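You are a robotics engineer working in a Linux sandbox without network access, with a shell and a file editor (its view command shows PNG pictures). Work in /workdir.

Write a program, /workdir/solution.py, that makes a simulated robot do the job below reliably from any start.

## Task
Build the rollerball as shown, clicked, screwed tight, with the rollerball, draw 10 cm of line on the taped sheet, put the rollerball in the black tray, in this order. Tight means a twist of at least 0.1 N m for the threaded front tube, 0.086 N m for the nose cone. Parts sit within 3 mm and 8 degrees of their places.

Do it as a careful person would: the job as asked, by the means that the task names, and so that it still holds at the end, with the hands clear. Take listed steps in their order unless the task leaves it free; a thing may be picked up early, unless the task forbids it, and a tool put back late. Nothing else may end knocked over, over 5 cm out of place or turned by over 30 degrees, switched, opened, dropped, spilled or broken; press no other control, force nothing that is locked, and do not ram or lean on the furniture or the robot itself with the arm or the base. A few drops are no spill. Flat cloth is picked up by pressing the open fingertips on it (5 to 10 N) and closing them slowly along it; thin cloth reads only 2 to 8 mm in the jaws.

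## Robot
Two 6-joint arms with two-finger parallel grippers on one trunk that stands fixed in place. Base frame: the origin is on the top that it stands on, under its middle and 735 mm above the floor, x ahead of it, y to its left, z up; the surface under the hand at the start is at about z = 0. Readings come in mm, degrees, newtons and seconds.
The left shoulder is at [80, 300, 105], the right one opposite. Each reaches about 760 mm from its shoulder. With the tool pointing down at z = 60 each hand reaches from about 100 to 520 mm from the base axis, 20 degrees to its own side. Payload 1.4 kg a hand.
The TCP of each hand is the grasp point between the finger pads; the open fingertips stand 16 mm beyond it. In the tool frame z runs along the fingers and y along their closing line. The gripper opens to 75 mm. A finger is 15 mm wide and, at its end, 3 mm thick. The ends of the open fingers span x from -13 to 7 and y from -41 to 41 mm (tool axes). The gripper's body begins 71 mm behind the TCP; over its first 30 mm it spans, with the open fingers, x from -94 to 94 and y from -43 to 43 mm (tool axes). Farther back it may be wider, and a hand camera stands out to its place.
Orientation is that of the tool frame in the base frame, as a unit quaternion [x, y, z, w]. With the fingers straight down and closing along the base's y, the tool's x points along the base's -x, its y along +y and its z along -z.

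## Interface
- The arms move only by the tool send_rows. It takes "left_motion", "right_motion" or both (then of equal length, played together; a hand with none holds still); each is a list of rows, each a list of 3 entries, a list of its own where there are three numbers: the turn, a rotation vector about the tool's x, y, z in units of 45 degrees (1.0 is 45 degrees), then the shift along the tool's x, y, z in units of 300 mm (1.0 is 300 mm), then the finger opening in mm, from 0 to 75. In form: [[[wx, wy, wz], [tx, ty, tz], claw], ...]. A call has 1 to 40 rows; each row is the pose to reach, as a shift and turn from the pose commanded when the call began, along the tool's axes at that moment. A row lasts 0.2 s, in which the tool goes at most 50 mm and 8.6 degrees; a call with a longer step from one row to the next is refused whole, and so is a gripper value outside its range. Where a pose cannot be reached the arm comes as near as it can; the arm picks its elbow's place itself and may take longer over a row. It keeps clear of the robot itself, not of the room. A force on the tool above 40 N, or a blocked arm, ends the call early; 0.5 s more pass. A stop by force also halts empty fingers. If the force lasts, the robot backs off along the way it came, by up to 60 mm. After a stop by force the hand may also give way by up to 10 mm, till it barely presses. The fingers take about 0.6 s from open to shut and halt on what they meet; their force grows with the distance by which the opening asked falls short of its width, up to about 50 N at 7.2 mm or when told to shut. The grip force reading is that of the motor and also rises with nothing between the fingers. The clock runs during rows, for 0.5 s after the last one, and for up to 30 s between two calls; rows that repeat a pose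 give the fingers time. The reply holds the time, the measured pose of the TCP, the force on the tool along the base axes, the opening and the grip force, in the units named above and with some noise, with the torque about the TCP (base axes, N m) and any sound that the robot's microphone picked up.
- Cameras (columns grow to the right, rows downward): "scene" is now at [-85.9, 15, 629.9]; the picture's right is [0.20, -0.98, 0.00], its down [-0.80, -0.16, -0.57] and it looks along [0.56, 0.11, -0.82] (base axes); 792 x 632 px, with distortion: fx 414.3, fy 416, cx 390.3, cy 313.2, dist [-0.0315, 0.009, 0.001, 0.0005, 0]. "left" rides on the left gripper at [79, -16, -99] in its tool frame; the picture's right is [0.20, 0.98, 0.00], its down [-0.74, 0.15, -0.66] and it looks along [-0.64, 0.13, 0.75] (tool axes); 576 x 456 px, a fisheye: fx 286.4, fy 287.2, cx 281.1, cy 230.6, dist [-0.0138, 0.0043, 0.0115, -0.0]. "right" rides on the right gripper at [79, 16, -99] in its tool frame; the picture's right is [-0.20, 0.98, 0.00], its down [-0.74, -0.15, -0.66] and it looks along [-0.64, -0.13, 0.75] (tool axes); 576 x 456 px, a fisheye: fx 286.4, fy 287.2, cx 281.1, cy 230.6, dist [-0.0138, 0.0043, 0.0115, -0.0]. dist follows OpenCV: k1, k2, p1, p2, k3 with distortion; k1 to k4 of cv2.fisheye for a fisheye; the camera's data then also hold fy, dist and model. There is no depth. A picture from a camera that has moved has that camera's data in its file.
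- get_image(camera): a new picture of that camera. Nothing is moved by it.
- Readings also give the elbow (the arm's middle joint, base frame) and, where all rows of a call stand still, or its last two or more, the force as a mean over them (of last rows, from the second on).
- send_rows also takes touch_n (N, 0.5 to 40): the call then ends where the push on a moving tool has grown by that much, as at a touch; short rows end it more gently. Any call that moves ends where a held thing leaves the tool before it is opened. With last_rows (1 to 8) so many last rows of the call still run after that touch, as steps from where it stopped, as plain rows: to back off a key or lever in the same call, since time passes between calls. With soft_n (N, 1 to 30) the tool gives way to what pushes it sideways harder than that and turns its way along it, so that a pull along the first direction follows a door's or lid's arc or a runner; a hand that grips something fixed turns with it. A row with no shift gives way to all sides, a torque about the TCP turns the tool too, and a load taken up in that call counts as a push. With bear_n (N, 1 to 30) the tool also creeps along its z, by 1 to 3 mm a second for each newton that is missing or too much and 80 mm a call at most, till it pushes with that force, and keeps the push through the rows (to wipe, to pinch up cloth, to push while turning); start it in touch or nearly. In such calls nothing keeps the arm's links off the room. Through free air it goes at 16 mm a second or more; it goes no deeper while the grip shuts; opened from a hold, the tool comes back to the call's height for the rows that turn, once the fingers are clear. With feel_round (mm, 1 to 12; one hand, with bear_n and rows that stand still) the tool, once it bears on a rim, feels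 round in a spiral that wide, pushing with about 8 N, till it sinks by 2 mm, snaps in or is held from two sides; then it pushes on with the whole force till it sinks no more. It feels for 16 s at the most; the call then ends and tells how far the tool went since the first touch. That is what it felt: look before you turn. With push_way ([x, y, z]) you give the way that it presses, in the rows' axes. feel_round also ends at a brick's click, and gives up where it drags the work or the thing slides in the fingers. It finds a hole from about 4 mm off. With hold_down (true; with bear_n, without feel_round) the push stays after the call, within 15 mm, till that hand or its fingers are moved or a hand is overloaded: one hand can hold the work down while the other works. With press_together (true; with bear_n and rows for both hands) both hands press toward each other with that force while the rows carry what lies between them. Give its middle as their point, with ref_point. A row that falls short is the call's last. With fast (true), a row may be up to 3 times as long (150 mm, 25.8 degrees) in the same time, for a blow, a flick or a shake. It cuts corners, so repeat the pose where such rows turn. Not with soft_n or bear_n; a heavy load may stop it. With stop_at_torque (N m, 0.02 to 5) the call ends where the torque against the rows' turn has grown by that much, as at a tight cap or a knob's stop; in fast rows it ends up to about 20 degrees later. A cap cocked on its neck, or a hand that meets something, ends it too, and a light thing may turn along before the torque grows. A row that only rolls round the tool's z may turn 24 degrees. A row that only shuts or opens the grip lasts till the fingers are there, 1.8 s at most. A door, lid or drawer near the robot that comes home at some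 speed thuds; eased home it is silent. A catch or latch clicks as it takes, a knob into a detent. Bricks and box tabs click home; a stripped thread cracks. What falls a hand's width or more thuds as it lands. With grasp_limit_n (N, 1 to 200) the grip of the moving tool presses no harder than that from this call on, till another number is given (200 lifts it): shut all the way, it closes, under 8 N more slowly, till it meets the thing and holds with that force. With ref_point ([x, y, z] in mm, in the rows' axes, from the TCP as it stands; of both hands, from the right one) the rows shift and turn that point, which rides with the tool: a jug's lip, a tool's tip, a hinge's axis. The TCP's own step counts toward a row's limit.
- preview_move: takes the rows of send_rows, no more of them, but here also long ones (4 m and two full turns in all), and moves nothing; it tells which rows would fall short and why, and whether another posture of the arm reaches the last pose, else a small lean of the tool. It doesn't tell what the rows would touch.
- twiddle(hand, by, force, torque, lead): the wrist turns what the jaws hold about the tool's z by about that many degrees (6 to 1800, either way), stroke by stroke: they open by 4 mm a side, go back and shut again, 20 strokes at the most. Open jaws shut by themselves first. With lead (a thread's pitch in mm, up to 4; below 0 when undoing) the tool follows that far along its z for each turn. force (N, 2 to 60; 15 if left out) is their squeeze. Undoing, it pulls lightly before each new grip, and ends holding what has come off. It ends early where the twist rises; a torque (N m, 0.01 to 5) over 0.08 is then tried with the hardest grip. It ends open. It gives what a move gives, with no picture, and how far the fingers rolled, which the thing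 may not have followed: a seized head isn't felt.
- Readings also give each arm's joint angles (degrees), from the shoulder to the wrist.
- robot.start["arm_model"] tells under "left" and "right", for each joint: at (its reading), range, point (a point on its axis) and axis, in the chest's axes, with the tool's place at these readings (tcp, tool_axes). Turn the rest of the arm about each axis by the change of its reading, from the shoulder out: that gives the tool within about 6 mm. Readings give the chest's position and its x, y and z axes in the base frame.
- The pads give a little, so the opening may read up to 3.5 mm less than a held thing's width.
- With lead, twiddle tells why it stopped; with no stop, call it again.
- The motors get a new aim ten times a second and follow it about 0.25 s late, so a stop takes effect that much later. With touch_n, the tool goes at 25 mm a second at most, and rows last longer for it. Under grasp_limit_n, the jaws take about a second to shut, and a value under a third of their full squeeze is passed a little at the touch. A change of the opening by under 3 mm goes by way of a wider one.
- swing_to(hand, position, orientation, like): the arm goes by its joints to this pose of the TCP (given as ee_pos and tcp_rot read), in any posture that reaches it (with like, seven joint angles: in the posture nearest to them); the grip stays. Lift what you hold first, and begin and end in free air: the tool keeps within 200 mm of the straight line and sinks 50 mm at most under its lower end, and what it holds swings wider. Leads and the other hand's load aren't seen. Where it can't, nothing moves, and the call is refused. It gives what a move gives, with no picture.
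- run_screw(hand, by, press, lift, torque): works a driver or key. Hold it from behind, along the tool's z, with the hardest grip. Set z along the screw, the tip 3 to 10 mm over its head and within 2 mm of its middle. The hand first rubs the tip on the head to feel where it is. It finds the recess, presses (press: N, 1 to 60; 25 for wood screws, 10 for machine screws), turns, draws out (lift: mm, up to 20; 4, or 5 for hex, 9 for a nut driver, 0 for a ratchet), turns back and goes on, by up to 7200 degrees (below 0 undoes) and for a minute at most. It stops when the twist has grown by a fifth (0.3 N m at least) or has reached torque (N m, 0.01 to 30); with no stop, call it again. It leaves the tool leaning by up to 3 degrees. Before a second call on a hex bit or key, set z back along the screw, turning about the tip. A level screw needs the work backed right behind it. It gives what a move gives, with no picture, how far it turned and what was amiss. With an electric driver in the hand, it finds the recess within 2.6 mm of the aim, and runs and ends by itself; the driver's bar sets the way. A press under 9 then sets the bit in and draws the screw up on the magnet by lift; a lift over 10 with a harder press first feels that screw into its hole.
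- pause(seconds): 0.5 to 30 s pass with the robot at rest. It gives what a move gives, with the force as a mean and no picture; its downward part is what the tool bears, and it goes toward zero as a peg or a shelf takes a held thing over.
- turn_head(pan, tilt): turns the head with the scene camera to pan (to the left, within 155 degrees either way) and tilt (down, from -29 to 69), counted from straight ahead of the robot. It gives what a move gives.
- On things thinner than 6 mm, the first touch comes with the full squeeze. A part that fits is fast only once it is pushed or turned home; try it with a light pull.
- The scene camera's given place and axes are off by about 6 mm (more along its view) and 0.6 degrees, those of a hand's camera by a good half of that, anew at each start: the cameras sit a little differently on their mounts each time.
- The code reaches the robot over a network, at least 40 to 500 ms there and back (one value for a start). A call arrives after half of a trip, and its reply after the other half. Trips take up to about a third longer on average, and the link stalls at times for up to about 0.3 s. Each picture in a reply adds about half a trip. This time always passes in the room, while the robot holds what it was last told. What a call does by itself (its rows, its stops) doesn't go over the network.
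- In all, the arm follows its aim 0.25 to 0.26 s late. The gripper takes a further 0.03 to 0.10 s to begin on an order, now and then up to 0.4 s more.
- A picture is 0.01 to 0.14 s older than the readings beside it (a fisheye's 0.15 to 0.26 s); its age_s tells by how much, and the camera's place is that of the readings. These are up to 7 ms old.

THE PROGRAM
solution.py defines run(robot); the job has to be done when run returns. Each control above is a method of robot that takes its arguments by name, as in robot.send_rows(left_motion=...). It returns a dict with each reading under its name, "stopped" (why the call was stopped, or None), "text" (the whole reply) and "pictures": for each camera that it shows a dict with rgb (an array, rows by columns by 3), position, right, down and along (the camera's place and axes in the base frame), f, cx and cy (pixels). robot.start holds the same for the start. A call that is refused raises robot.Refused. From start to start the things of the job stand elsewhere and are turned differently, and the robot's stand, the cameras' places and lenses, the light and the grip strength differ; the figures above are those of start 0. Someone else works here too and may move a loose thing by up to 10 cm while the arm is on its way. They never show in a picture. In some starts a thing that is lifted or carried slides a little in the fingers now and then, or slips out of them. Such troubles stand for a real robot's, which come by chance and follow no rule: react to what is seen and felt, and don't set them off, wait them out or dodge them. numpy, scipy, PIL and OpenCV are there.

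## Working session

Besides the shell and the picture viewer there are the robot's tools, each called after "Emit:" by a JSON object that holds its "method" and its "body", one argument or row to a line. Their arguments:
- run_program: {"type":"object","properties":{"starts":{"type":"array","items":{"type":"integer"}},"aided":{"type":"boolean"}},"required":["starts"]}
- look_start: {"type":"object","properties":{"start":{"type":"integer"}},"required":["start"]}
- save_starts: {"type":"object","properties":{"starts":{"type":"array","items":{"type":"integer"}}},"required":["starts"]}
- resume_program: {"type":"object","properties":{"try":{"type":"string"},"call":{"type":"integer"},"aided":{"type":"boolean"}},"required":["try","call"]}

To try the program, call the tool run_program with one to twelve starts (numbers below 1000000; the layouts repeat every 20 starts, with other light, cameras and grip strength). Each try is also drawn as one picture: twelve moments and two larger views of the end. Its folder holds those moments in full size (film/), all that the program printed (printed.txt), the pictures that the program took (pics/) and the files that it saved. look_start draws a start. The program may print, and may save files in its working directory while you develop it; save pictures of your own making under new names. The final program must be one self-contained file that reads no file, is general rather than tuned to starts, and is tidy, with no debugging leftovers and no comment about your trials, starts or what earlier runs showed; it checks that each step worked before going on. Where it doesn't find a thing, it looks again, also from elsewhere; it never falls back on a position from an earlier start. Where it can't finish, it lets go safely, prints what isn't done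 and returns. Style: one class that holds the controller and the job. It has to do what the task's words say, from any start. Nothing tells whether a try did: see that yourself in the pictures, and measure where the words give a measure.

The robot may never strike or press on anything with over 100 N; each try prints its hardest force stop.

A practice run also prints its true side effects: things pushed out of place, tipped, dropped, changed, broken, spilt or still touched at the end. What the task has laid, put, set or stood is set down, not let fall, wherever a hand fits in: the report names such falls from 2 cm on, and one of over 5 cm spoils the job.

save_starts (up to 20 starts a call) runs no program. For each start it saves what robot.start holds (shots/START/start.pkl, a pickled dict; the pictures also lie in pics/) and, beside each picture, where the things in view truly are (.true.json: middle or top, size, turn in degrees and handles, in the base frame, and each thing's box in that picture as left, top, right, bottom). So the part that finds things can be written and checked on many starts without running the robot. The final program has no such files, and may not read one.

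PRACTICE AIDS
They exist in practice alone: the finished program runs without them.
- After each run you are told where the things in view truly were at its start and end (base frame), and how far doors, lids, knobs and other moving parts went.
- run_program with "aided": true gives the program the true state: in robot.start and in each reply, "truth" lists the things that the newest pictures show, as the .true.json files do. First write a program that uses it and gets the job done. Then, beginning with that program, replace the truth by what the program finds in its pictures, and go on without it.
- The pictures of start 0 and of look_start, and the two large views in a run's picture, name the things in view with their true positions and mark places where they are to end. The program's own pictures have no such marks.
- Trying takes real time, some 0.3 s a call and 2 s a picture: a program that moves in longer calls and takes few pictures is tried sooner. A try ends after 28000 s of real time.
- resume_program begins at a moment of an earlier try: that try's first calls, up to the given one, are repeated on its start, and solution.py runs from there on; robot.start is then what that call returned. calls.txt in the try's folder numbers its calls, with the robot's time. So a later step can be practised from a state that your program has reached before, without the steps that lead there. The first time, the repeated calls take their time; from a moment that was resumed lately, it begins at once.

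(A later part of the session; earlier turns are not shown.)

```bash
cd /workdir/dev; cat src/40_job.py
```

```text
# ---------------------------------------------------------------- the job

class Job:
    def __init__(self, robot):
        self.robot = robot
        self.arm = arm_of(robot.start)
        self.note(robot.start)
        self.opening = 75.0
        self.mount = inverse(self.read) @ camera_of(robot.start['pictures']['left'])
        self.values = {'offsets': np.zeros(6), 'sag': np.zeros(3), 'mount': np.zeros(6)}
        self.slack = np.zeros(6)
        self.bodies = {}
        self.built = []

    # ------------------------------------------------------------ moving

    def note(self, reply):
        self.reply = reply
        self.read = pose(reply['left_ee_pos'], Rotation.from_quat(reply['left_tcp_rot']).as_matrix())
        self.joints = np.array(reply['left_joint angles'])[JOINTS]
        self.gap = reply['left_finger_gap']

    def error(self, joints):
        return reading_error(self.arm, joints, self.values['offsets'] + self.slack, self.values['sag'])

    def tool(self):
        """The tool's true pose, as far as it is known."""
        return self.error(self.joints) @ self.read

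    def azimuth(self, point):
        return heading(point[:2] - self.arm.points[0, :2])

    def posture(self, goal):
        """The joint angles for a pose of the tool, or None if it is out of reach."""
        azimuth = self.azimuth(goal[:3, 3])
        roll = (heading(goal[:3, 1]) - 90 - azimuth + 180) % 360 - 180
        joints = np.array([-azimuth, 10, 100, 60, 90, np.clip(roll, -110, 110)])
        for _ in range(2):
            joints, short = joints_for(self.arm, inverse(self.error(joints)) @ goal, joints, margin=1.5)
        return joints if short < 0.5 else None

    def leaning(self, goal):
        """A pose, tilted outwards about the fingertips as far as the arm needs to reach it."""
        tips = carry(goal, TIPS)
        for extra in range(0, 60, 2):
            result = turned(goal, turn(*turn(z=self.azimuth(tips)) @ [0, -extra, 0]), tips)
            if self.posture(result) is not None:
                return result
        raise RuntimeError('a place is out of reach')

    def send(self, poses, **options):
        """Lead the tool through true poses and let it come to rest. Tells if it was stopped."""
        rows, joints = [], self.joints
        for goal in poses:
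            joints = joints_for(self.arm, inverse(self.error(joints)) @ goal, joints)[0]
            step = inverse(self.error(joints) @ self.read) @ goal
            rows.append([(angles(step) / 45).tolist(), (step[:3, 3] / 300).tolist(), self.opening])
        self.note(self.robot.send_rows(left_motion=rows + rows[-1:], **options))
        return bool(self.reply['stopped'])

    def move(self, goal, stride=30, **options):
        """Go straight to a pose."""
        start = self.tool()
        shift, rotation = goal[:3, 3] - start[:3, 3], angles(goal @ inverse(start))
        count = int(max(length(shift) / stride, length(rotation) / 7)) + 1
        return self.send([pose(start[:3, 3] + k * shift, turn(*k * rotation) @ start[:3, :3])
                          for k in np.arange(1, count + 1) / count], **options)

    def settle(self, goal, tolerance=0.7):
        """Go straight to a pose, and make up for what the soft joints fall short."""
        for _ in range(5):
            off = carry(goal, TIPS) - carry(self.tool(), TIPS)
            if max(length(off[:2]), abs(off[2]) / 1.5, length(angles(goal @ inverse(self.tool()))) / 2) < tolerance:
                return
            if self.move(goal):
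                return

    def travel(self, goal):
        """Go to a pose through free air, turning the joints evenly."""
        end = self.posture(goal)
        if end is None:
            raise RuntimeError('a place is out of reach')
        count = int(np.abs(end - self.joints).sum() / 4) + 2
        path = [self.error(joints) @ forward(self.arm, joints)[0]
                for joints in np.linspace(self.joints, end, count)]
        poses, last = [], self.tool()
        for here, ahead in zip(path, path[1:]):
            if length(ahead[:3, 3] - last[:3, 3]) > 38 or length(angles(ahead @ inverse(last))) > 7.5:
                poses.append(last := here)
        poses.append(goal)
        for first in range(0, len(poses), 22):
            if self.send(poses[first:first + 22]):
                return

    def rise(self, height):
        """Go straight up until the fingertips are at a height."""
        tool = self.tool()
        missing = height - carry(tool, TIPS)[2]
        if missing > 2:
            self.move(self.leaning(shifted(tool, missing * UP)))

    def fly(self, goal):
        """Go to a pose over everything on the table, and come down to it from above."""
        self.rise(SAFE_HEIGHT)
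        self.travel(self.leaning(shifted(goal, max(0, SAFE_HEIGHT - carry(goal, TIPS)[2]) * UP)))
        self.settle(self.leaning(goal), 3)

    def lower(self, goal, touch=6, stage=12):
        """Feel down to a pose in stages. Tells if it got there."""
        lowest, stalls = np.inf, 0
        while stalls < 2:
            height = self.tool()[2, 3] - goal[2, 3]
            if height < 0.7:
                return True
            stopped = self.move(shifted(goal, max(0, height - stage) * UP), touch_n=touch)
            height = self.tool()[2, 3] - goal[2, 3]
            stalls = stalls + (1 if stopped else 0.5) if height > lowest - 0.5 else int(stopped)
            lowest = min(lowest, height)
        return False

    def set_fingers(self, opening, force=200):
        self.opening = float(opening)
        row = [[0, 0, 0], [0, 0, 0], self.opening]
        self.note(self.robot.send_rows(left_motion=[row] * 3, grasp_limit_n=force))

    # ------------------------------------------------------------ seeing

    def look(self):
        picture = self.robot.get_image(camera='left')['pictures']['left']
        shot = Record(name=object(), lens=picture, image=picture['rgb'].astype(np.float32), maps=None,
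                      read=self.read, joints=self.joints, gap=self.gap)
        self.values[shot.name] = self.slack
        return shot

    def place(self, name, solid, anchor, spread, held=False, margin=0.8):
        """Say where a thing is thought to be, and how sure that is along and about its own axes."""
        self.values[name] = np.zeros(6)
        self.bodies[name] = Record(solid=solid, anchor=anchor, spread=np.maximum(spread, np.full(6, 0.01)),
                                   held=held, margin=margin)

    def local(self, name, values=None):
        """A thing's pose in the base's frame, or in the tool's if it is held."""
        return self.bodies[name].anchor @ nudge((values or self.values)[name])

    def frame(self, name):
        return self.tool() @ self.local(name) if self.bodies[name].held else self.local(name)

    def eye(self, values):
        """The camera's pose in the tool's frame."""
        return self.mount @ nudge(values['mount'])

    def camera(self, shot, values):
        error = reading_error(self.arm, shot.joints, values['offsets'] + values[shot.name], values['sag'])
        return error @ shot.read @ self.eye(values)

    def frames(self, shot, names, values):
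        """The poses of things in a shot's camera."""
        hand, world = inverse(self.eye(values)), inverse(self.camera(shot, values))
        return {name: (hand if self.bodies[name].held else world) @ self.local(name, values) for name in names}

    def outline(self, shot, name):
        self.place('fingers', fingers(shot.gap), np.eye(4), 0, held=True)
        frames = self.frames(shot, self.bodies, self.values)
        blockers = [(body.solid, frames[other], body.margin) for other, body in self.bodies.items()
                    if other not in (name, 'sheet', 'tray')]
        return outline(shot, self.bodies[name].solid, frames[name], blockers)

    def fit(self, shots, names, radius=0, calibrate=False):
        """Fit things to shots, from up to radius pixels off. Tells which share of each one's edges fits."""
        priors = {shot.name: (np.zeros(6), JOINT_SLACK) for shot in shots}
        priors.update({name: (np.zeros(6), self.bodies[name].spread) for name in names if name != 'fingers'})
        if calibrate:
            priors.update(CALIBRATION)
        for reach in (7, 4, 2, 1.5) if calibrate and radius else (3, 2, 1.5):
            views = []
            for shot in shots:
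                lines = {name: self.outline(shot, name) for name in names}
                found = {name: trace(shot.image, line, reach, match(shot, line, radius)[0] if radius else (0, 0))
                         for name, line in lines.items()}
                views.append(Record(lens=shot.lens, found=found, names=[shot.name, *names, *CALIBRATION],
                                    frames=lambda values, shot=shot: self.frames(shot, names, values)))
            adjust(self.values, priors, views, reach / 3)
            radius = 0
        self.slack = self.values[shots[-1].name]
        frames = views[-1].frames(self.values)
        return {name: (np.abs(misfit(shot.lens, found[name], frames[name])) < 0.7).sum()
                / max(len(lines[name].points), 15) for name in names}

    def from_above(self, shot, z, step):
        """The table around the arm in a shot: its grid, its tones and where it shows."""
        eye = self.eye(self.values)
        shot.free = free_pixels(shot.lens, shot.image.shape, shot.gap, eye)
        camera = self.camera(shot, self.values)
        xs, ys = np.arange(60, 580, step), np.arange(-380, 380, step) + camera[1, 3]
        colours, shown = overhead(shot, camera, xs, ys, z)
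        near = length(np.stack(np.broadcast_arrays(xs[:, None], ys), -1) - camera[:2, 3]) < 300
        return xs, ys, tones(colours, np.median(colours[shown & near], 0)), shown

    def spot_rectangle(self, shot, size, colour):
        """The pose of a flat thing of a size and a colour in a shot, or None."""
        xs, ys, tone, shown = self.from_above(shot, size[2], 3.0)
        score, cell, yaw = best_rectangle(colour(tone), shown, size, 3.0)
        return pose((xs[0] + 3 * cell[0], ys[0] + 3 * cell[1], 0), turn(z=yaw)) if score > 0.12 else None

    def lookouts(self, places):
        """Shots from high over one place after another."""
        for x, y in places:
            self.rise(SAFE_HEIGHT)
            self.travel(self.leaning(pose((x, y, SAFE_HEIGHT + 14), pointing(min(self.azimuth((x, y)), 20), 8))))
            yield self.look()

    def find_sheet(self):
        for shot in self.lookouts([(250, 130), (220, 280), (220, 0), (330, 200), (160, 200), (300, 40)]):
            frame = self.spot_rectangle(shot, SHEET_SIZE, lambda tone: np.clip(tone.light, -0.1, 0.6))
            if frame is not None:
                self.place('sheet', SHEET, frame, (30, 30, 1.5, 0, 0, 10))
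                if self.fit([shot], ['sheet', 'fingers'], radius=22, calibrate=True)['sheet'] > 0.5:
                    return shot
        raise RuntimeError('the taped sheet was not found')

    def spot_holder(self, shot):
        """Look for the green barrel in its holder. Tells if it was found."""
        xs, ys, tone, shown = self.from_above(shot, 65, 1.5)
        count, _, stats, middles = cv2.connectedComponentsWithStats(((tone.green > 0.22) & shown).astype(np.uint8))
        blobs = [(xs[0] + 1.5 * middles[k, 1], ys[0] + 1.5 * middles[k, 0], 0)
                 for k in np.argsort(-stats[:, 4])[1:5] if stats[k, 4] > 80]
        table, best = self.frame('sheet')[2, 3], (0, None)
        for blob, yaw in ((blob, yaw) for blob in blobs for yaw in range(0, 180, 10)):
            frame = pose(blob + table * UP, turn(z=yaw))
            self.place('holder', HOLDER, frame, 0)
            line = self.outline(shot, 'holder')
            if len(line.points) > 80:
                best = max(best, (match(shot, line, 14)[1], frame), key=lambda pair: pair[0])
        if best[1] is not None:
            self.place('holder', HOLDER, best[1], (30, 30, 1.5, 0, 0, 10), margin=0.3)
            if self.fit([shot], ['holder'], radius=14)['holder'] > 0.4:
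                return True
        self.bodies.pop('holder', None)
        return False

    def stand_pen(self):
        """The pen as built so far stands in its holder, where it can lean a little."""
        lean = self.values['pen'] if self.built else np.zeros(6)
        solid = joined((BARREL, (0, 0, 0)), *((part.solid, seat * UP) for part, seat in self.built))
        self.place('pen', solid, self.frame('holder') @ pose(BARREL_FOOT * UP), (0.4, 0.4, 0.2, 1, 1, 4))
        self.values['pen'] = lean

    def fix(self, name):
        """From now on a thing is taken to stay where it was found."""
        body = self.bodies[name]
        self.place(name, body.solid, self.frame(name), 0, margin=body.margin)

    def calibrate(self):
        """Find the sheet and the barrel, and learn the arm's errors by looking at them from all round."""
        shots = [self.find_sheet()]
        sheet = self.frame('sheet')[:3, 3]
        around = [sheet[:2] + shift for shift in ((-20, 100), (-60, 160), (40, 160), (-60, 0), (0, -80))]
        if not self.spot_holder(shots[0]) and not any(self.spot_holder(shot) for shot in self.lookouts(around)):
            raise RuntimeError('the barrel was not found')
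        names = ['sheet', 'holder', 'fingers']
        for name, back, height, yaw, tilt, opening in CALIBRATION_VIEWS:
            point = self.frame(name)[:3, 3]
            azimuth = self.azimuth(point)
            self.opening = float(opening)
            self.travel(self.leaning(pose(point + turn(z=azimuth + yaw) @ [-back, 0, height],
                                          pointing(azimuth + yaw, tilt))))
            shots.append(self.look())
            self.values[shots[-1].name] = np.zeros(6)
            self.stand_pen()
            self.fit(shots[-1:], names, radius=22, calibrate=True)
            self.fit(shots, names, calibrate=True)
        self.fix('sheet')
        self.fix('holder')
        self.stand_pen()
        self.table = self.frame('holder')[2, 3]
```

```bash
cd /workdir/dev; cat src/42_parts.py src/44_pen.py src/49_run.py; cat hook.py mk.sh
```

```text
    # ------------------------------------------------------------ the parts

    def set_out(self, board, parts):
        """Take parts to stand at their places on the board."""
        for part in parts:
            self.place(part.name, part.solid, board @ pose(part.place), (1.5, 1.5, 0.2, 0.5, 0.5, 0))

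    def find_board(self):
        """Find the board, and by the parts on it which way round it lies."""
        around = np.array([(30, 170), (100, 170), (-40, 170), (60, 60), (-60, 60)])
        for shot in self.lookouts(self.frame('holder')[:2, 3] + around):
            frame = self.spot_rectangle(shot, BOARD_SIZE, lambda tone: np.clip(tone.warm, 0, 0.5))
            if frame is None:
                continue
            self.place('board', BOARD, shifted(frame, self.table * UP), (20, 20, 2, 0.4, 0.4, 6))
            if self.fit([shot], ['board'], radius=14)['board'] < 0.4:
                continue
            ways = [self.frame('board') @ pose(rotation=turn(z=yaw)) for yaw in (0, 180)]
            scores = []
            for way in ways:
                self.set_out(way, PARTS)
                scores.append(sum(match(shot, self.outline(shot, part.name), 3)[1] for part in PARTS))
            self.place('board', BOARD, ways[np.argmax(scores)], 0)
            self.set_out(self.frame('board'), PARTS)
            return
        raise RuntimeError('the board with the parts was not found')

    def sight(self, part):
        """Measure where a part stands from close by. Tells if it is there."""
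        shot = self.look()
        self.place('board', BOARD, self.frame('board'), (4, 4, 2, 0.4, 0.4, 1.5))
        self.fit([shot], ['board'], radius=14)
        self.fix('board')
        self.set_out(self.frame('board'), [part])
        if self.fit([shot], ['board', part.name], radius=5)[part.name] < 0.4:
            raise RuntimeError('part not there')

    def grasp_pose(self, part, yaw):
        frame = self.frame(part.name)
        return pose(carry(frame, part.grip * UP), pointing(yaw, part.tilt)) @ pose(-TIPS)

    def pick(self, part):
        yaw = min(self.azimuth(self.frame(part.name)[:3, 3]), 0)
        self.opening = 2 * part.radius + 16
        self.fly(shifted(self.grasp_pose(part, yaw), (part.height - part.grip + 15) * UP))
        self.sight(part)
        self.move(shifted(self.grasp_pose(part, yaw), 4 * UP))
        self.sight(part)
        self.settle(shifted(self.grasp_pose(part, yaw), 3 * UP))
        self.move(self.grasp_pose(part, yaw))
        self.set_fingers(0)
        self.take(part)
        self.move(shifted(self.tool(), 25 * UP), stride=10)
        self.rise(SAFE_HEIGHT)

    def take(self, part):
        """The fingers have shut on a part, which centres it between them."""
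        held = inverse(self.tool()) @ self.frame(part.name)
        pitch = np.degrees(np.arctan2(-held[0, 2], -held[2, 2]))
        grip = carry(held, part.grip * UP) * [1, 0, 1]
        self.place(part.name, part.solid, pose(grip, turn(y=180 + pitch)) @ pose(-part.grip * UP),
                   (1, 0.3, 0.7, 0.7, 2, 0), held=True)

    def carrying(self, part, along, point, yaw, lean=0):
        """The tool's pose that brings a spot on a held part's axis to a point, leaning towards yaw."""
        return pose(point, turn(z=yaw) @ turn(y=lean)) @ pose(-along * UP) @ inverse(self.local(part.name))

    def pen_top(self):
        return max([BARREL_LENGTH] + [seat + part.height for part, seat in self.built])

    def over_pen(self, part, height, yaw):
        """The tool's pose that holds a part upright with its lower end on the pen's axis."""
        on_pen = min(height, self.pen_top())
        return self.carrying(part, 0, carry(self.frame('pen'), on_pen * UP) + (height - on_pen) * UP, yaw)

    def aim(self, part, height, yaw):
        for _ in range(4):
            self.settle(self.over_pen(part, height, yaw))
            shares = self.fit([self.look()], ['sheet', 'holder', 'pen', part.name], radius=6)
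            if shares[part.name] < 0.4 or self.gap < 2:
                raise RuntimeError('part not in hand')
            off = carry(inverse(self.frame('pen')), self.frame(part.name)[:3, 3])
            if length(off[:2]) < 0.8:
                return True
        return False

    def put_on(self, part):
        yaw, top = self.azimuth(self.frame('pen')[:3, 3]), self.pen_top()
        self.travel(self.leaning(self.over_pen(part, top + 12, yaw)))
        self.aim(part, top + 4, yaw)
        if part.mouth < top:
            self.lower(self.over_pen(part, part.mouth + 5, yaw), stage=30)
            self.aim(part, part.mouth + 3, yaw)
        stop = part.seat + part.turns if part.radius > 5.55 or part.height > 100 else BARREL_LENGTH - part.grip + 3.5
        self.lower(self.over_pen(part, stop - 2, yaw))
        self.fit([self.look()], ['sheet', 'holder', 'pen', part.name], radius=6)
        got = carry(inverse(self.frame('pen')), self.frame(part.name)[:3, 3])
        print(' ', part.name[-5:], (got - stop * UP).round(1), self.values[part.name].round(1), self.gap)
        if got[2] > stop + 2:
            raise RuntimeError('not seated')
        self.set_fingers(2 * part.radius + 14)
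        self.place(part.name, part.solid, self.frame('pen') @ pose((part.seat + part.turns) * UP), 0)

    def twist(self, angle, step, lead=0.0, **options):
        """Turn the hand clockwise about the upright through the fingertips. Tells if it was stopped."""
        tool, count = self.tool(), int(angle / step) + 1
        tips = carry(tool, TIPS[2] * UP)
        return self.send([shifted(turned(tool, turn(z=-part), tips), -lead * part / 360 * UP)
                          for part in np.linspace(0, angle, count + 1)[1:]], **options)

    def regrip(self, part, height, force):
        """Let go of a part on the pen, turn the wrist back and take hold of it again."""
        self.set_fingers(2 * part.radius + 14)
        back = (self.joints[5] - 100) * 1.1
        rows = [[[0, 0, angle / 45], [0, 0, 0], self.opening]
                for angle in np.linspace(0, back, int(abs(back) / 23) + 2)[1:]]
        self.note(self.robot.send_rows(left_motion=rows))
        point = carry(self.frame('holder'), (BARREL_FOOT + height + part.grip) * UP)
        self.settle(self.leaning(pose(point, pointing(heading(self.tool()[:3, 1]) - 90, 0)) @ pose(-TIPS[2] * UP)), 1)
        self.set_fingers(0, force)

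    def screw(self, part):
        done = 0
        point = carry(self.frame('holder'), (BARREL_FOOT + part.seat + part.turns + part.grip) * UP)
        self.move(self.leaning(pose(point, pointing(heading(self.tool()[:3, 1]) - 90, 0)) @ pose(-TIPS[2] * UP)))
        while done < 360 * part.turns + 720:
            self.regrip(part, part.seat + max(part.turns - done / 360, 0), 25)
            before = heading(self.tool()[:3, 1])
            stopped = self.twist(225, 8, lead=1, stop_at_torque=0.1)
            done += (before - heading(self.tool()[:3, 1]) + 20) % 360 - 20
            if stopped:
                break
        self.regrip(part, part.seat, 200)
        twists = []
        for _ in range(30):
            self.twist(6, 8)
            twists.append(self.reply['left_moment'][2])
            if np.mean(twists[-2:]) > 0.21:
                break
        print('  tight', round(done), twists)
        self.set_fingers(2 * part.radius + 14)

    def mount_part(self, part):
        self.pick(part)
        self.put_on(part)
        if part.turns:
            self.screw(part)
        del self.bodies[part.name]
        self.built.append((part, part.seat))
        self.stand_pen()

    # ------------------------------------------------------------ the finished pen

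    def reachable(self, plans):
        """The first plan, a list of poses of the tool, that the arm can follow."""
        for plan in plans:
            if all(self.posture(goal) is not None for goal in plan):
                return plan
        raise RuntimeError('a place is out of reach')

    def pull_pen(self, pen):
        """Take the pen from the side by two flats of its barrel and lift it out of the holder."""
        point, flats = carry(self.frame('pen'), pen.grip * UP), heading(self.frame('pen')[:3, 0])
        yaws = sorted((flats + 30) % 60 - 30 + np.array([0, -60, 60]), key=lambda yaw: abs(yaw - self.azimuth(point) - 25))
        high, near, grasp, out = self.reachable(
            [pose(point + turn(z=yaw) @ [-back, 0, up], pointing(yaw, 55)) @ pose(-PADS)
             for back, up in ((50, 100), (50, 15), (0, 0), (0, 55))] for yaw in yaws)
        self.opening = 45.0
        self.rise(SAFE_HEIGHT)
        self.travel(high)
        self.move(near)
        self.settle(grasp, 1)
        self.fit([self.look()], ['holder', 'pen'], radius=8)
        self.set_fingers(0)
        self.take(pen)
        self.move(out, stride=10)

    def lay_pen(self, pen):
        """Lay the pen down on the sheet."""
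        self.fit([self.look()], ['pen'], radius=8)
        print('  pen held', self.values['pen'], self.gap)
        point = self.frame('sheet')[:3, 3] + [10, 15, 0]
        hover, down = self.reachable(
            [self.carrying(pen, pen.grip, point + height * UP, self.azimuth(point) - side, 90) for height in (60, 6)]
            for side in (90, 95, 85, 100, 80))
        self.travel(hover)
        self.lower(down, touch=4, stage=30)
        lying = self.frame('pen')
        self.set_fingers(32)
        level = pose(carry(lying, pen.grip * UP) * [1, 1, 0] + (self.table + 10) * UP,
                     turn(z=heading(lying[:3, 2])) @ turn(y=90))
        self.place('pen', pen.solid, level @ pose(-pen.grip * UP), (1, 8, 8, 5, 0.5, 20))
        self.look()
        self.move(shifted(self.tool(), 25 * UP))

    def take_lying_pen(self, pen):
        def grasp(tilt, lift):
            frame = self.frame('pen')
            point = carry(frame, pen.grip * UP) * [1, 1, 0] + (self.table + pen.radius + 1 + lift) * UP
            return pose(point, pointing(heading(frame[:3, 2]), tilt)) @ pose(-PADS)

        self.opening = 55.0
        self.move(grasp(0, 60))
        self.fit([self.look()], ['sheet', 'pen'], radius=25)
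        print('  pen lying', self.values['pen'], self.frame('pen')[:3, 3])
        self.opening = 40.0
        self.move(grasp(30, 25))
        self.move(grasp(30, 4))
        self.fit([self.look()], ['sheet', 'pen'], radius=5)
        print('  pen lying', self.values['pen'], self.frame('pen')[:3, 3])
        self.settle(grasp(30, 3), 1)
        self.move(grasp(30, 0))
        self.set_fingers(0)
        self.take(pen)
        self.move(shifted(self.tool(), 90 * UP))
        self.fit([self.look()], ['pen'], radius=8)
        print('  pen held', self.values['pen'], self.gap)

    def draw(self, pen, side):
        """Draw a line along the sheet. Tells where it begins and ends."""
        sheet = self.frame('sheet')
        along = sheet[:3, 0] * np.sign(sheet[0, 0])
        start, end = (sheet[:3, 3] + way * STROKE / 2 * along + side * np.cross(UP, along) for way in (-1, 1))
        hover, first, last = self.reachable(
            [self.carrying(pen, PEN_LENGTH, point, self.azimuth(sheet[:3, 3]) - turned_by, lean)
             for point in (start + 35 * UP, start, end)]
            for lean in (172, 165, 158) for turned_by in (105, 112, 98))
        self.travel(hover)
        self.lower(shifted(first, -15 * UP), touch=3, stage=25)
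        tool = self.tool()
        print('  touch', carry(self.frame('pen'), PEN_LENGTH * UP) - start, self.reply['left_contact_force'])
        self.send([shifted(tool, (end - start) * k) for k in np.linspace(0, 1, 26)[1:]],
                  bear_n=3, push_way=(self.read[:3, :3].T @ -UP).tolist())
        print('  drawn', carry(self.frame('pen'), PEN_LENGTH * UP) - end, self.reply['left_contact_force'])
        self.move(shifted(self.tool(), 30 * UP))
        return start, end

    def line_length(self, start, end):
        """How much of a line shows between two points of the sheet."""
        middle = (start + end) / 2
        self.travel(self.leaning(pose(middle + (10, 0, 120), pointing(self.azimuth(middle) - 30, 8))))
        shot = self.look()
        self.fit([shot], ['sheet', 'pen'], radius=8)
        along = unit(end - start)
        grid = (middle + np.arange(-80, 80, 0.5)[:, None, None] * along
                + np.arange(-9, 9, 0.25)[:, None] * np.cross(UP, along))
        strip = sample(shot.image, to_pixels(shot.lens, carry(inverse(self.camera(shot, self.values)), grid))).mean(2)
        strip = strip.reshape(-1, 4, strip.shape[1]).mean(1)
        ink = np.median(strip, 1) - strip.min(1)
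        return 2 * (ink > 25).sum()

    def find_tray(self):
        around = np.array([(120, 0), (120, -110), (110, 80), (50, -60)])
        for shot in self.lookouts(self.frame('holder')[:2, 3] + around):
            frame = self.spot_rectangle(shot, (*TRAY_SIZE[:2], 8), lambda tone: np.clip(-tone.light, 0, 0.8))
            if frame is not None:
                self.place('tray', TRAY, shifted(frame, self.table * UP), (20, 20, 1.5, 0.3, 0.3, 5))
                if self.fit([shot], ['tray'], radius=12)['tray'] > 0.4:
                    return
        raise RuntimeError('the black tray was not found')

    def put_away(self, pen):
        self.find_tray()
        tray = self.frame('tray')
        yaw = heading(tray[:3, 0] * -np.sign(tray[1, 0]))
        print('  tray', tray[:3, 3], yaw)
        hover, down = self.reachable(
            [self.carrying(pen, PEN_LENGTH / 2, tray[:3, 3] + height * UP, way, 90) for height in (55, 10)]
            for way in (yaw, yaw + 180))
        self.travel(hover)
        self.fit([self.look()], ['tray', 'pen'], radius=8)
        self.lower(down, touch=4, stage=20)
        print('  in tray', carry(self.frame('pen'), pen.grip * UP))
        self.set_fingers(30)
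        del self.bodies['pen']
        self.move(self.leaning(shifted(self.tool(), 80 * UP)))
        self.look()

    def run(self):
        self.calibrate()
        self.find_board()
        for part in PARTS:
            self.mount_part(part)
        pen = Record(name='pen', solid=self.bodies['pen'].solid, grip=54, radius=10.4, height=PEN_LENGTH)
        self.pull_pen(pen)
        self.lay_pen(pen)
        self.take_lying_pen(pen)
        print('line', self.line_length(*self.draw(pen, 0)))
        self.put_away(pen)


def run(robot):
    Job(robot).run()


# ================= dev hooks
import pickle, sys, os, time, traceback
np.set_printoptions(precision=2, suppress=True, linewidth=200)
class Tap:
    def __init__(s, r): s.r=r; s.log=[('start',{},r.start)]; s.start=r.start; s.Refused=r.Refused; s.truth={t['name']:t for t in r.start.get('truth',[])}
    def __getattr__(s, name):
        def f(**kw):
            rep=getattr(s.r,name)(**kw); s.log.append((name,kw,rep))
            if name=='get_image': s.truth.update({t['name']:t for t in rep.get('truth',[])})
            return rep
        return f
def overlay(job, shot, names, tag):
    im=(255*(shot.image[...,::-1]/255)**0.75).astype(np.uint8); k=2
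    im=cv2.resize(im,None,fx=k,fy=k,interpolation=cv2.INTER_CUBIC)
    for n in names:
        for u in job.outline(shot,n).pixels:
            x,y=np.int32(((u+.5)*k-.5).round()); im[y,x]=(255,0,255) if n not in ('sheet','holder','pen','board','tray','fingers') else (0,0,255) if n!='pen' else (0,255,255)
    im=np.ascontiguousarray(im[::-1,::-1]); cv2.putText(im,tag,(300,900),0,0.6,(0,255,255),1)
    job.nfit=getattr(job,'nfit',0)+1; cv2.imwrite(f'fit_{job.nfit:03d}.jpg',im,[1,92])
class Dev(Job):
    def fit(self, shots, names, *a, **kw):
        r=Job.fit(self,shots,names,*a,**kw)
        if len(shots)==1:
            tag=' '.join(f'{n.split()[-1]} {v:.2f}' for n,v in r.items()); overlay(self,shots[-1],names,tag)
            if min(r.values())<0.45: print(f'  fit{self.nfit} c{len(self.robot.log)-1}',tag,'slack',self.slack)
        return r
    def calibrate(self):
        Job.calibrate(self)
        print('slack rms',np.sqrt(np.mean([v**2 for k,v in self.values.items() if not isinstance(k,str)],0)))
        if 0: print('CAL',*(self.values[k] for k in CALIBRATION),'holder',self.frame('holder')[:3,3],angles(self.frame('holder'))[2].round(1),'sheet',self.frame('sheet')[:3,3])
def run(robot):
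    tap=Tap(robot); job=Dev(tap)
    t0=time.time(); out=sys.stdout; sys.stdout=open('out.txt','w') if type(robot).__name__!='R' else out
    try: MAIN(job)
    except RuntimeError as e:
        print('GAVE UP c',len(tap.log),e,traceback.extract_tb(e.__traceback__)[-2].name,'gap',job.gap)
        if type(robot).__name__!='R':
            tap.get_image(camera='scene')
            if job.gap<2 or 'there' in str(e):
                job.opening=75.; b=job.frame('holder')[:2,3]
                for s in job.lookouts(b+[(20,170),(20,60),(90,100),(-50,100)]): pass
    finally:
        print('calls',len(tap.log),'pics',sum(e[0]=='get_image' for e in tap.log),'t',job.reply['time'],'cpu',round(time.process_time()),'real',round(time.time()-t0))
        if sys.stdout is not out:
            sys.stdout.close(); sys.stdout=out; print(*[l[:700] for l in open('out.txt').read().split('\n') if l.startswith(('GAVE','calls','line','NOTE'))],sep='\n')
        if type(robot).__name__!='R': pickle.dump(tap.log,open('log.pkl','wb'))
MAIN=lambda job: job.run()
#!/bin/bash
# dev build: sources + hooks (+ extra files)
cd /workdir/dev; cat src/*.py hook.py "$@" > /workdir/solution.py
```

View /workdir/start0/pics/000_scene.png

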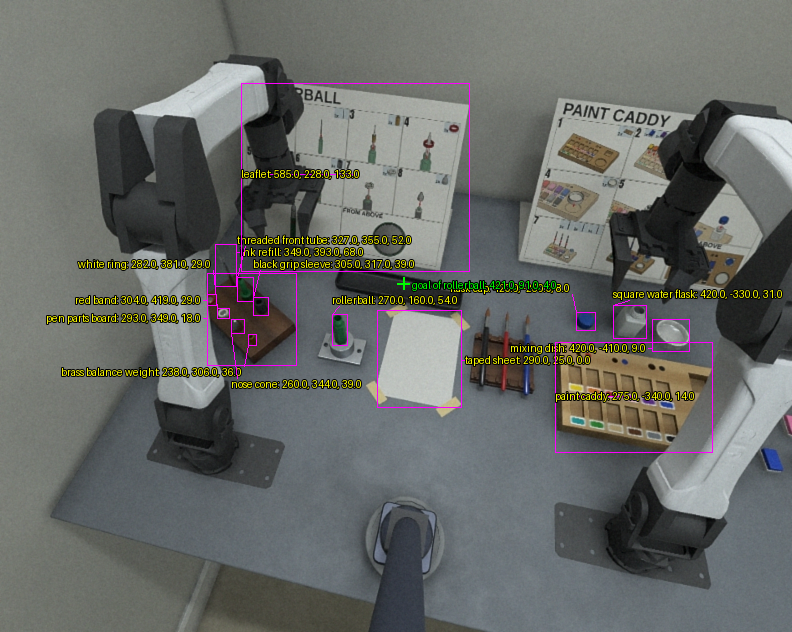

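```bash
cd /workdir; ls runs | tail -30; ls runs/027_start3; cat runs/027_start3/out.txt; cat dev/lg.py dev/r1.py dev/rp.py dev/k1.py | head -120
```

```text
010_start17
011_start17
012_start17
013_start17
014_start17
015_start17
016_start17
017_start17
018_start17
019_start17
020_start17
021_start17
022_start0
022_start13
022_start19
022_start6
023_start13
024_start0
024_start13
025_start17
026_start17
027_start0
027_start1
027_start10
027_start19
027_start2
027_start3
027_start4
027_start7
028_start19
calls.txt
film
film.png
fit_001.jpg
fit_002.jpg
fit_003.jpg
fit_004.jpg
fit_005.jpg
fit_006.jpg
fit_007.jpg
fit_008.jpg
fit_009.jpg
fit_010.jpg
fit_011.jpg
fit_012.jpg
fit_013.jpg
fit_014.jpg
fit_015.jpg
fit_016.jpg
fit_017.jpg
fit_018.jpg
fit_019.jpg
fit_020.jpg
fit_021.jpg
fit_022.jpg
fit_023.jpg
fit_024.jpg
fit_025.jpg
fit_026.jpg
fit_027.jpg
fit_028.jpg
fit_029.jpg
fit_030.jpg
fit_031.jpg
fit_032.jpg
fit_033.jpg
fit_034.jpg
fit_035.jpg
fit_036.jpg
fit_037.jpg
fit_038.jpg
fit_039.jpg
fit_040.jpg
fit_041.jpg
fit_042.jpg
fit_043.jpg
fit_044.jpg
fit_045.jpg
fit_046.jpg
fit_047.jpg
fit_048.jpg
fit_049.jpg
fit_050.jpg
fit_051.jpg
fit_052.jpg
fit_053.jpg
fit_054.jpg
fit_055.jpg
fit_056.jpg
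fit_057.jpg
fit_058.jpg
fit_059.jpg
fit_060.jpg
fit_061.jpg
fit_062.jpg
fit_063.jpg
fit_064.jpg
fit_065.jpg
fit_066.jpg
fit_067.jpg
fit_068.jpg
fit_069.jpg
fit_070.jpg
fit_071.jpg
fit_072.jpg
fit_073.jpg
fit_074.jpg
fit_075.jpg
fit_076.jpg
fit_077.jpg
fit_078.jpg
fit_079.jpg
fit_080.jpg
log.pkl
out.txt
pics
printed.txt
solution.py
slack rms [0.21 0.24 0.18 0.14 0.25 0.22]
  efill [ 0.7 -0.6 -2.2] [-0.1 -0.   0.1 -0.  -0.5 -0. ] 4.5
  fit28 c79 sheet 1.00 holder 0.87 pen 0.74 weight 0.20 slack [-0.05  0.06 -0.1  -0.17  0.16 -0.14]
  eight [ 1.9 -2.  -2.1] [ 0.4 -0.1  0.1  0.1  0.6 -0. ] 8.5
   band [ 0.   0.3 -0.4] [ 0.3  0.1  0.1  0.1  1.4 -0. ] 19.5
   tube [-0.   0.1 -0.6] [-0.6  0.1  0.4  0.5  1.1 -0. ] 19.8
  tight 1458 [0.16, 0.17, 0.25]
  leeve [ 0. -0.  0.] [ 0.4  0.2  0.4 -0.3 -0.  -0. ] 18.5
   ring [ 0.4  0.2 -1.1] [ 0.4 -0.1  0.   0.1  1.7 -0. ] 16.6
   cone [ 2.2 -1.2 -2.3] [ 0.4  0.2  0.   0.1 -0.6  0. ] 16.4
  tight 1457 [0.11, 0.13, 0.17, 0.18, 0.16, 0.23, 0.26]
  pen held [-0.    0.21  0.2  -0.16 -0.72 -0.  ] 18.3
  pen lying [-0.56  7.92 -9.99 -0.24  0.57 11.85] [350.66  81.51   9.75]
  pen lying [-0.57  8.16 -9.35 -0.2   0.39 11.92] [350.35  80.89   9.75]
  pen held [-1.83 -0.63 -0.59 -0.09  0.54  0.  ] 18.5
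  touch [2.61 2.3  3.36] [0.1, 2.5, -0.7]
  drawn [ 4.38  5.89 -1.38] [-2.8, -0.8, 7.0]
  fit78 c375 sheet 1.00 pen 0.38 slack [-0.27 -0.08 -0.1  -0.07  0.49 -0.38]
line 90
  tray [437.89 106.53   0.57] -87.71828611485515
  in tray [436.52 128.58  11.63]
calls 390 pics 67 t 593.2 cpu 49 real 1231
import pickle,sys,glob,numpy as np
L=pickle.load(open(glob.glob(f'/workdir/runs/{sys.argv[1]}')[0]+'/log.pkl','rb')); keys=sys.argv[4:]
for i in range(int(sys.argv[2]),min(len(L),int(sys.argv[3]))):
    n,kw,r=L[i]
    if n=='send_rows': print(i,f"n{len(kw['left_motion'])}",*r['left_ee_pos'],'F',*r['left_contact_force'],'g',r['left_finger_gap'],*[k[:5] for k in kw if k!='left_motion'],'STOP' if r['stopped'] else '', *[l[:110] for l in r['text'].split('\n') if 'reach' in l or 'heard' in l or (l.startswith('stopped') and 'was asked' not in l and 'amount' not in l)])
    else: print(i,'img',*[(t['name'][-6:],*t['centre'],t['tilt'],t['yaw']) for t in r.get('truth',[]) if any(k in t['name'] for k in keys) and 'centre' in t])
from eng import *
from k1 import truth
ns={}; exec(''.join(open(f).read() for f in sorted(glob.glob('src/*.py'))),ns)
class Rb: start=pickle.load(open('../shots/0/start.pkl','rb'))
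job=ns['Job'](Rb)
def q(p,R,g=(0,0,8)):
    j=job.posture(pose(p,R)@pose(-np.array(g))); return None if j is None else j.round().astype(int).tolist()
def ok(*a): return int(q(*a) is not None)
if __name__=='__main__':
  for s in (0,4,6,7,19):
    T=truth(s); B=np.r_[T['rollerball']['centre'][:2],0]; S=B+[20,-135,0]; az=job.azimuth(S)
    print('barrel',B,'az',round(job.azimuth(B)),'sheet az',round(az))
    for yaw in (0,-60,-120,60): print('  pull',yaw,[[ok(B+turn(z=yaw)@[-b,0,z],pointing(yaw,t)) for b,z in((50,150),(50,75),(0,62),(0,130))] for t in (45,55,65)],q(B+[0,0,62],pointing(yaw,55)))
    for d in (-110,-90,-70,-45,0,45,70,90): print('  lay',d,[ok(S+[0,0,z],pointing(az+d,t)) for t,z in((-35,130),(-35,11),(30,11),(30,100))],'draw',[[ok(S+[x,0,z],pointing(az+d,t)) for x,z in((-65,100),(65,100),(-65,130),(65,130))] for t in(-55,-45,-35)])
  for s in range(20):
    T=truth(s); t=T['tray']; C=np.r_[t['top'][:2],14]; y=(t['yaw']+180)%180-180
    print(s,C,y,[[[ok(C+turn(z=yy)@[-23.5+sh,0,z],turn(z=yy)@turn(x=r)@pointing(0,30)) for z in(0,90)] for sh,r in((0,0),(-30 if yy==y else 30,0),(0,10 if yy==y else -10))] for yy in (y,y+180)])
"""replay: python3 rp.py RUN  -> runs /workdir/solution.py against the pictures of a logged run"""
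import sys,glob,pickle,os,runpy
d=glob.glob(f'/workdir/runs/{sys.argv[1]}*')[0]; L=pickle.load(open(d+'/log.pkl','rb'))
class R:
    replay=1; Refused=type('Refused',(Exception,),{})
    def __init__(s): s.start=L[0][2]; s.i=1
    def get_image(s,camera):
        while L[s.i][0]!='get_image': s.i+=1
        s.i+=1; s.sync(); return L[s.i-1][2]
    def sync(s):
        j=s.i-1
        while L[j][0]=='get_image': j-=1
        import inspect
        f=inspect.currentframe()
        while f is not None:
            o=f.f_locals.get('self')
            if hasattr(o,'note'): o.note(L[j][2]); break
            f=f.f_back
    def send_rows(s,**kw):
        if L[s.i][0]!='get_image': s.i+=1
        j=s.i-1
        while L[j][0]=='get_image': j-=1
        return L[j][2]
    pause=send_rows
os.makedirs('/workdir/v/rp',exist_ok=True); os.chdir('/workdir/v/rp'); os.system('rm -f fit_*')
runpy.run_path('/workdir/solution.py')['run'](R())
from kin import *
import json,glob
def truth(s):
    T={}
    for f in glob.glob(f'../shots/{s}/pics/*.true.json'):
        d=json.load(open(f)); d=d if isinstance(d,list) else d.get('things',d)
        for t in d: T[t['name']]=t
    return T
if __name__=='__main__':
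    st=pickle.load(open('../shots/0/start.pkl','rb')); A=Arm(st)
    for s in range(20):
        T=truth(s); t=T.get('tray') or T.get('black tray'); c=np.array((t.get('top') or t['centre'])[:2]); out=[]
        for flip in (0,180):
            for tilt in (0,15):
                yaw=t['yaw']+flip; R=ry(-tilt)@rz(yaw)@DOWN
                a=np.degrees(np.arctan2(c[1]-300,c[0]-60))
                q,e=A.ik(np.r_[c,22],R,[-a,40,60,70,90,(yaw-a+180)%360-180],it=100); out.append((round(e),int(q[5])))
        lf=T.get('leaflet',{})
        print(s,T['rollerball']['centre'][:2],c,t['yaw'],round(np.hypot(c[0]-60,c[1]-300)),out,lf.get('centre'),lf.get('size'),lf.get('yaw'))
    B=np.array([270,160,100.]); a=np.degrees(np.arctan2(-140,210))
    for t in (60,75,90):
        for dy in (-90,-60,-30,0,30,60,90):
            o=[]
            for roll in (0,180):
                R=rz(a+dy)@ry(-t)@DOWN@rz(roll); best=None
                for q0 in ([30,0,110,0,90,0],[0,0,110,0,30,90],[60,0,110,0,150,-90],[0,0,110,0,30,-90],[60,0,110,0,150,90]):
                    q,e=A.ik(B,R,q0,it=100)
                    if best is None or e<best[1]-0.01: best=(q,e)
                o.append((best[0].round().astype(int).tolist(),round(best[1])))
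            print(t,dy,o)
```

```bash
cd /workdir/dev; cat fits.py; python3 - <<'E'
import cv2,numpy as np
ims=[cv2.imread(f'/workdir/runs/027_start3/fit_{k:03d}.jpg') for k in (78,79)]
cv2.imwrite('/workdir/v/a.png',cv2.resize(np.hstack(ims),None,fx=0.75,fy=0.75,interpolation=cv2.INTER_AREA))
E
cat ../runs/027_start3/printed.txt | head -20
```

```text
"""python3 fits.py RUN|rp "[numbers]" [halfwidth [zoom [cy]]]"""
import sys,glob,cv2,numpy as np
d='/workdir/v/rp' if sys.argv[1]=='rp' else glob.glob(f'/workdir/runs/{sys.argv[1]}*')[0]
w=int(sys.argv[3]) if len(sys.argv)>3 else 0; k=float(sys.argv[4]) if len(sys.argv)>4 else (1 if w else .5); cy=int(sys.argv[5]) if len(sys.argv)>5 else 600
ims=[]
for i in eval(sys.argv[2]):
    im=cv2.imread(f'{d}/fit_{i:03d}.jpg')
    if im is None: continue
    if w: y=min(cy-w,912-2*w); im=im[y:y+2*w,590-w:590+w]
    im=cv2.resize(im,None,fx=k,fy=k,interpolation=cv2.INTER_AREA if k<1 else cv2.INTER_NEAREST); cv2.putText(im,str(i),(4,18),0,.6,(0,255,255),2); ims.append(im)
n=max(1,1800//ims[0].shape[1])
while len(ims)%n and len(ims)>n: ims.append(ims[0]*0)
cv2.imwrite('/workdir/v/a.png',np.vstack([np.hstack(ims[i:i+n]) for i in range(0,len(ims),n)]))
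line 90
calls 390 pics 67 t 593.2 cpu 49 real 1231
```

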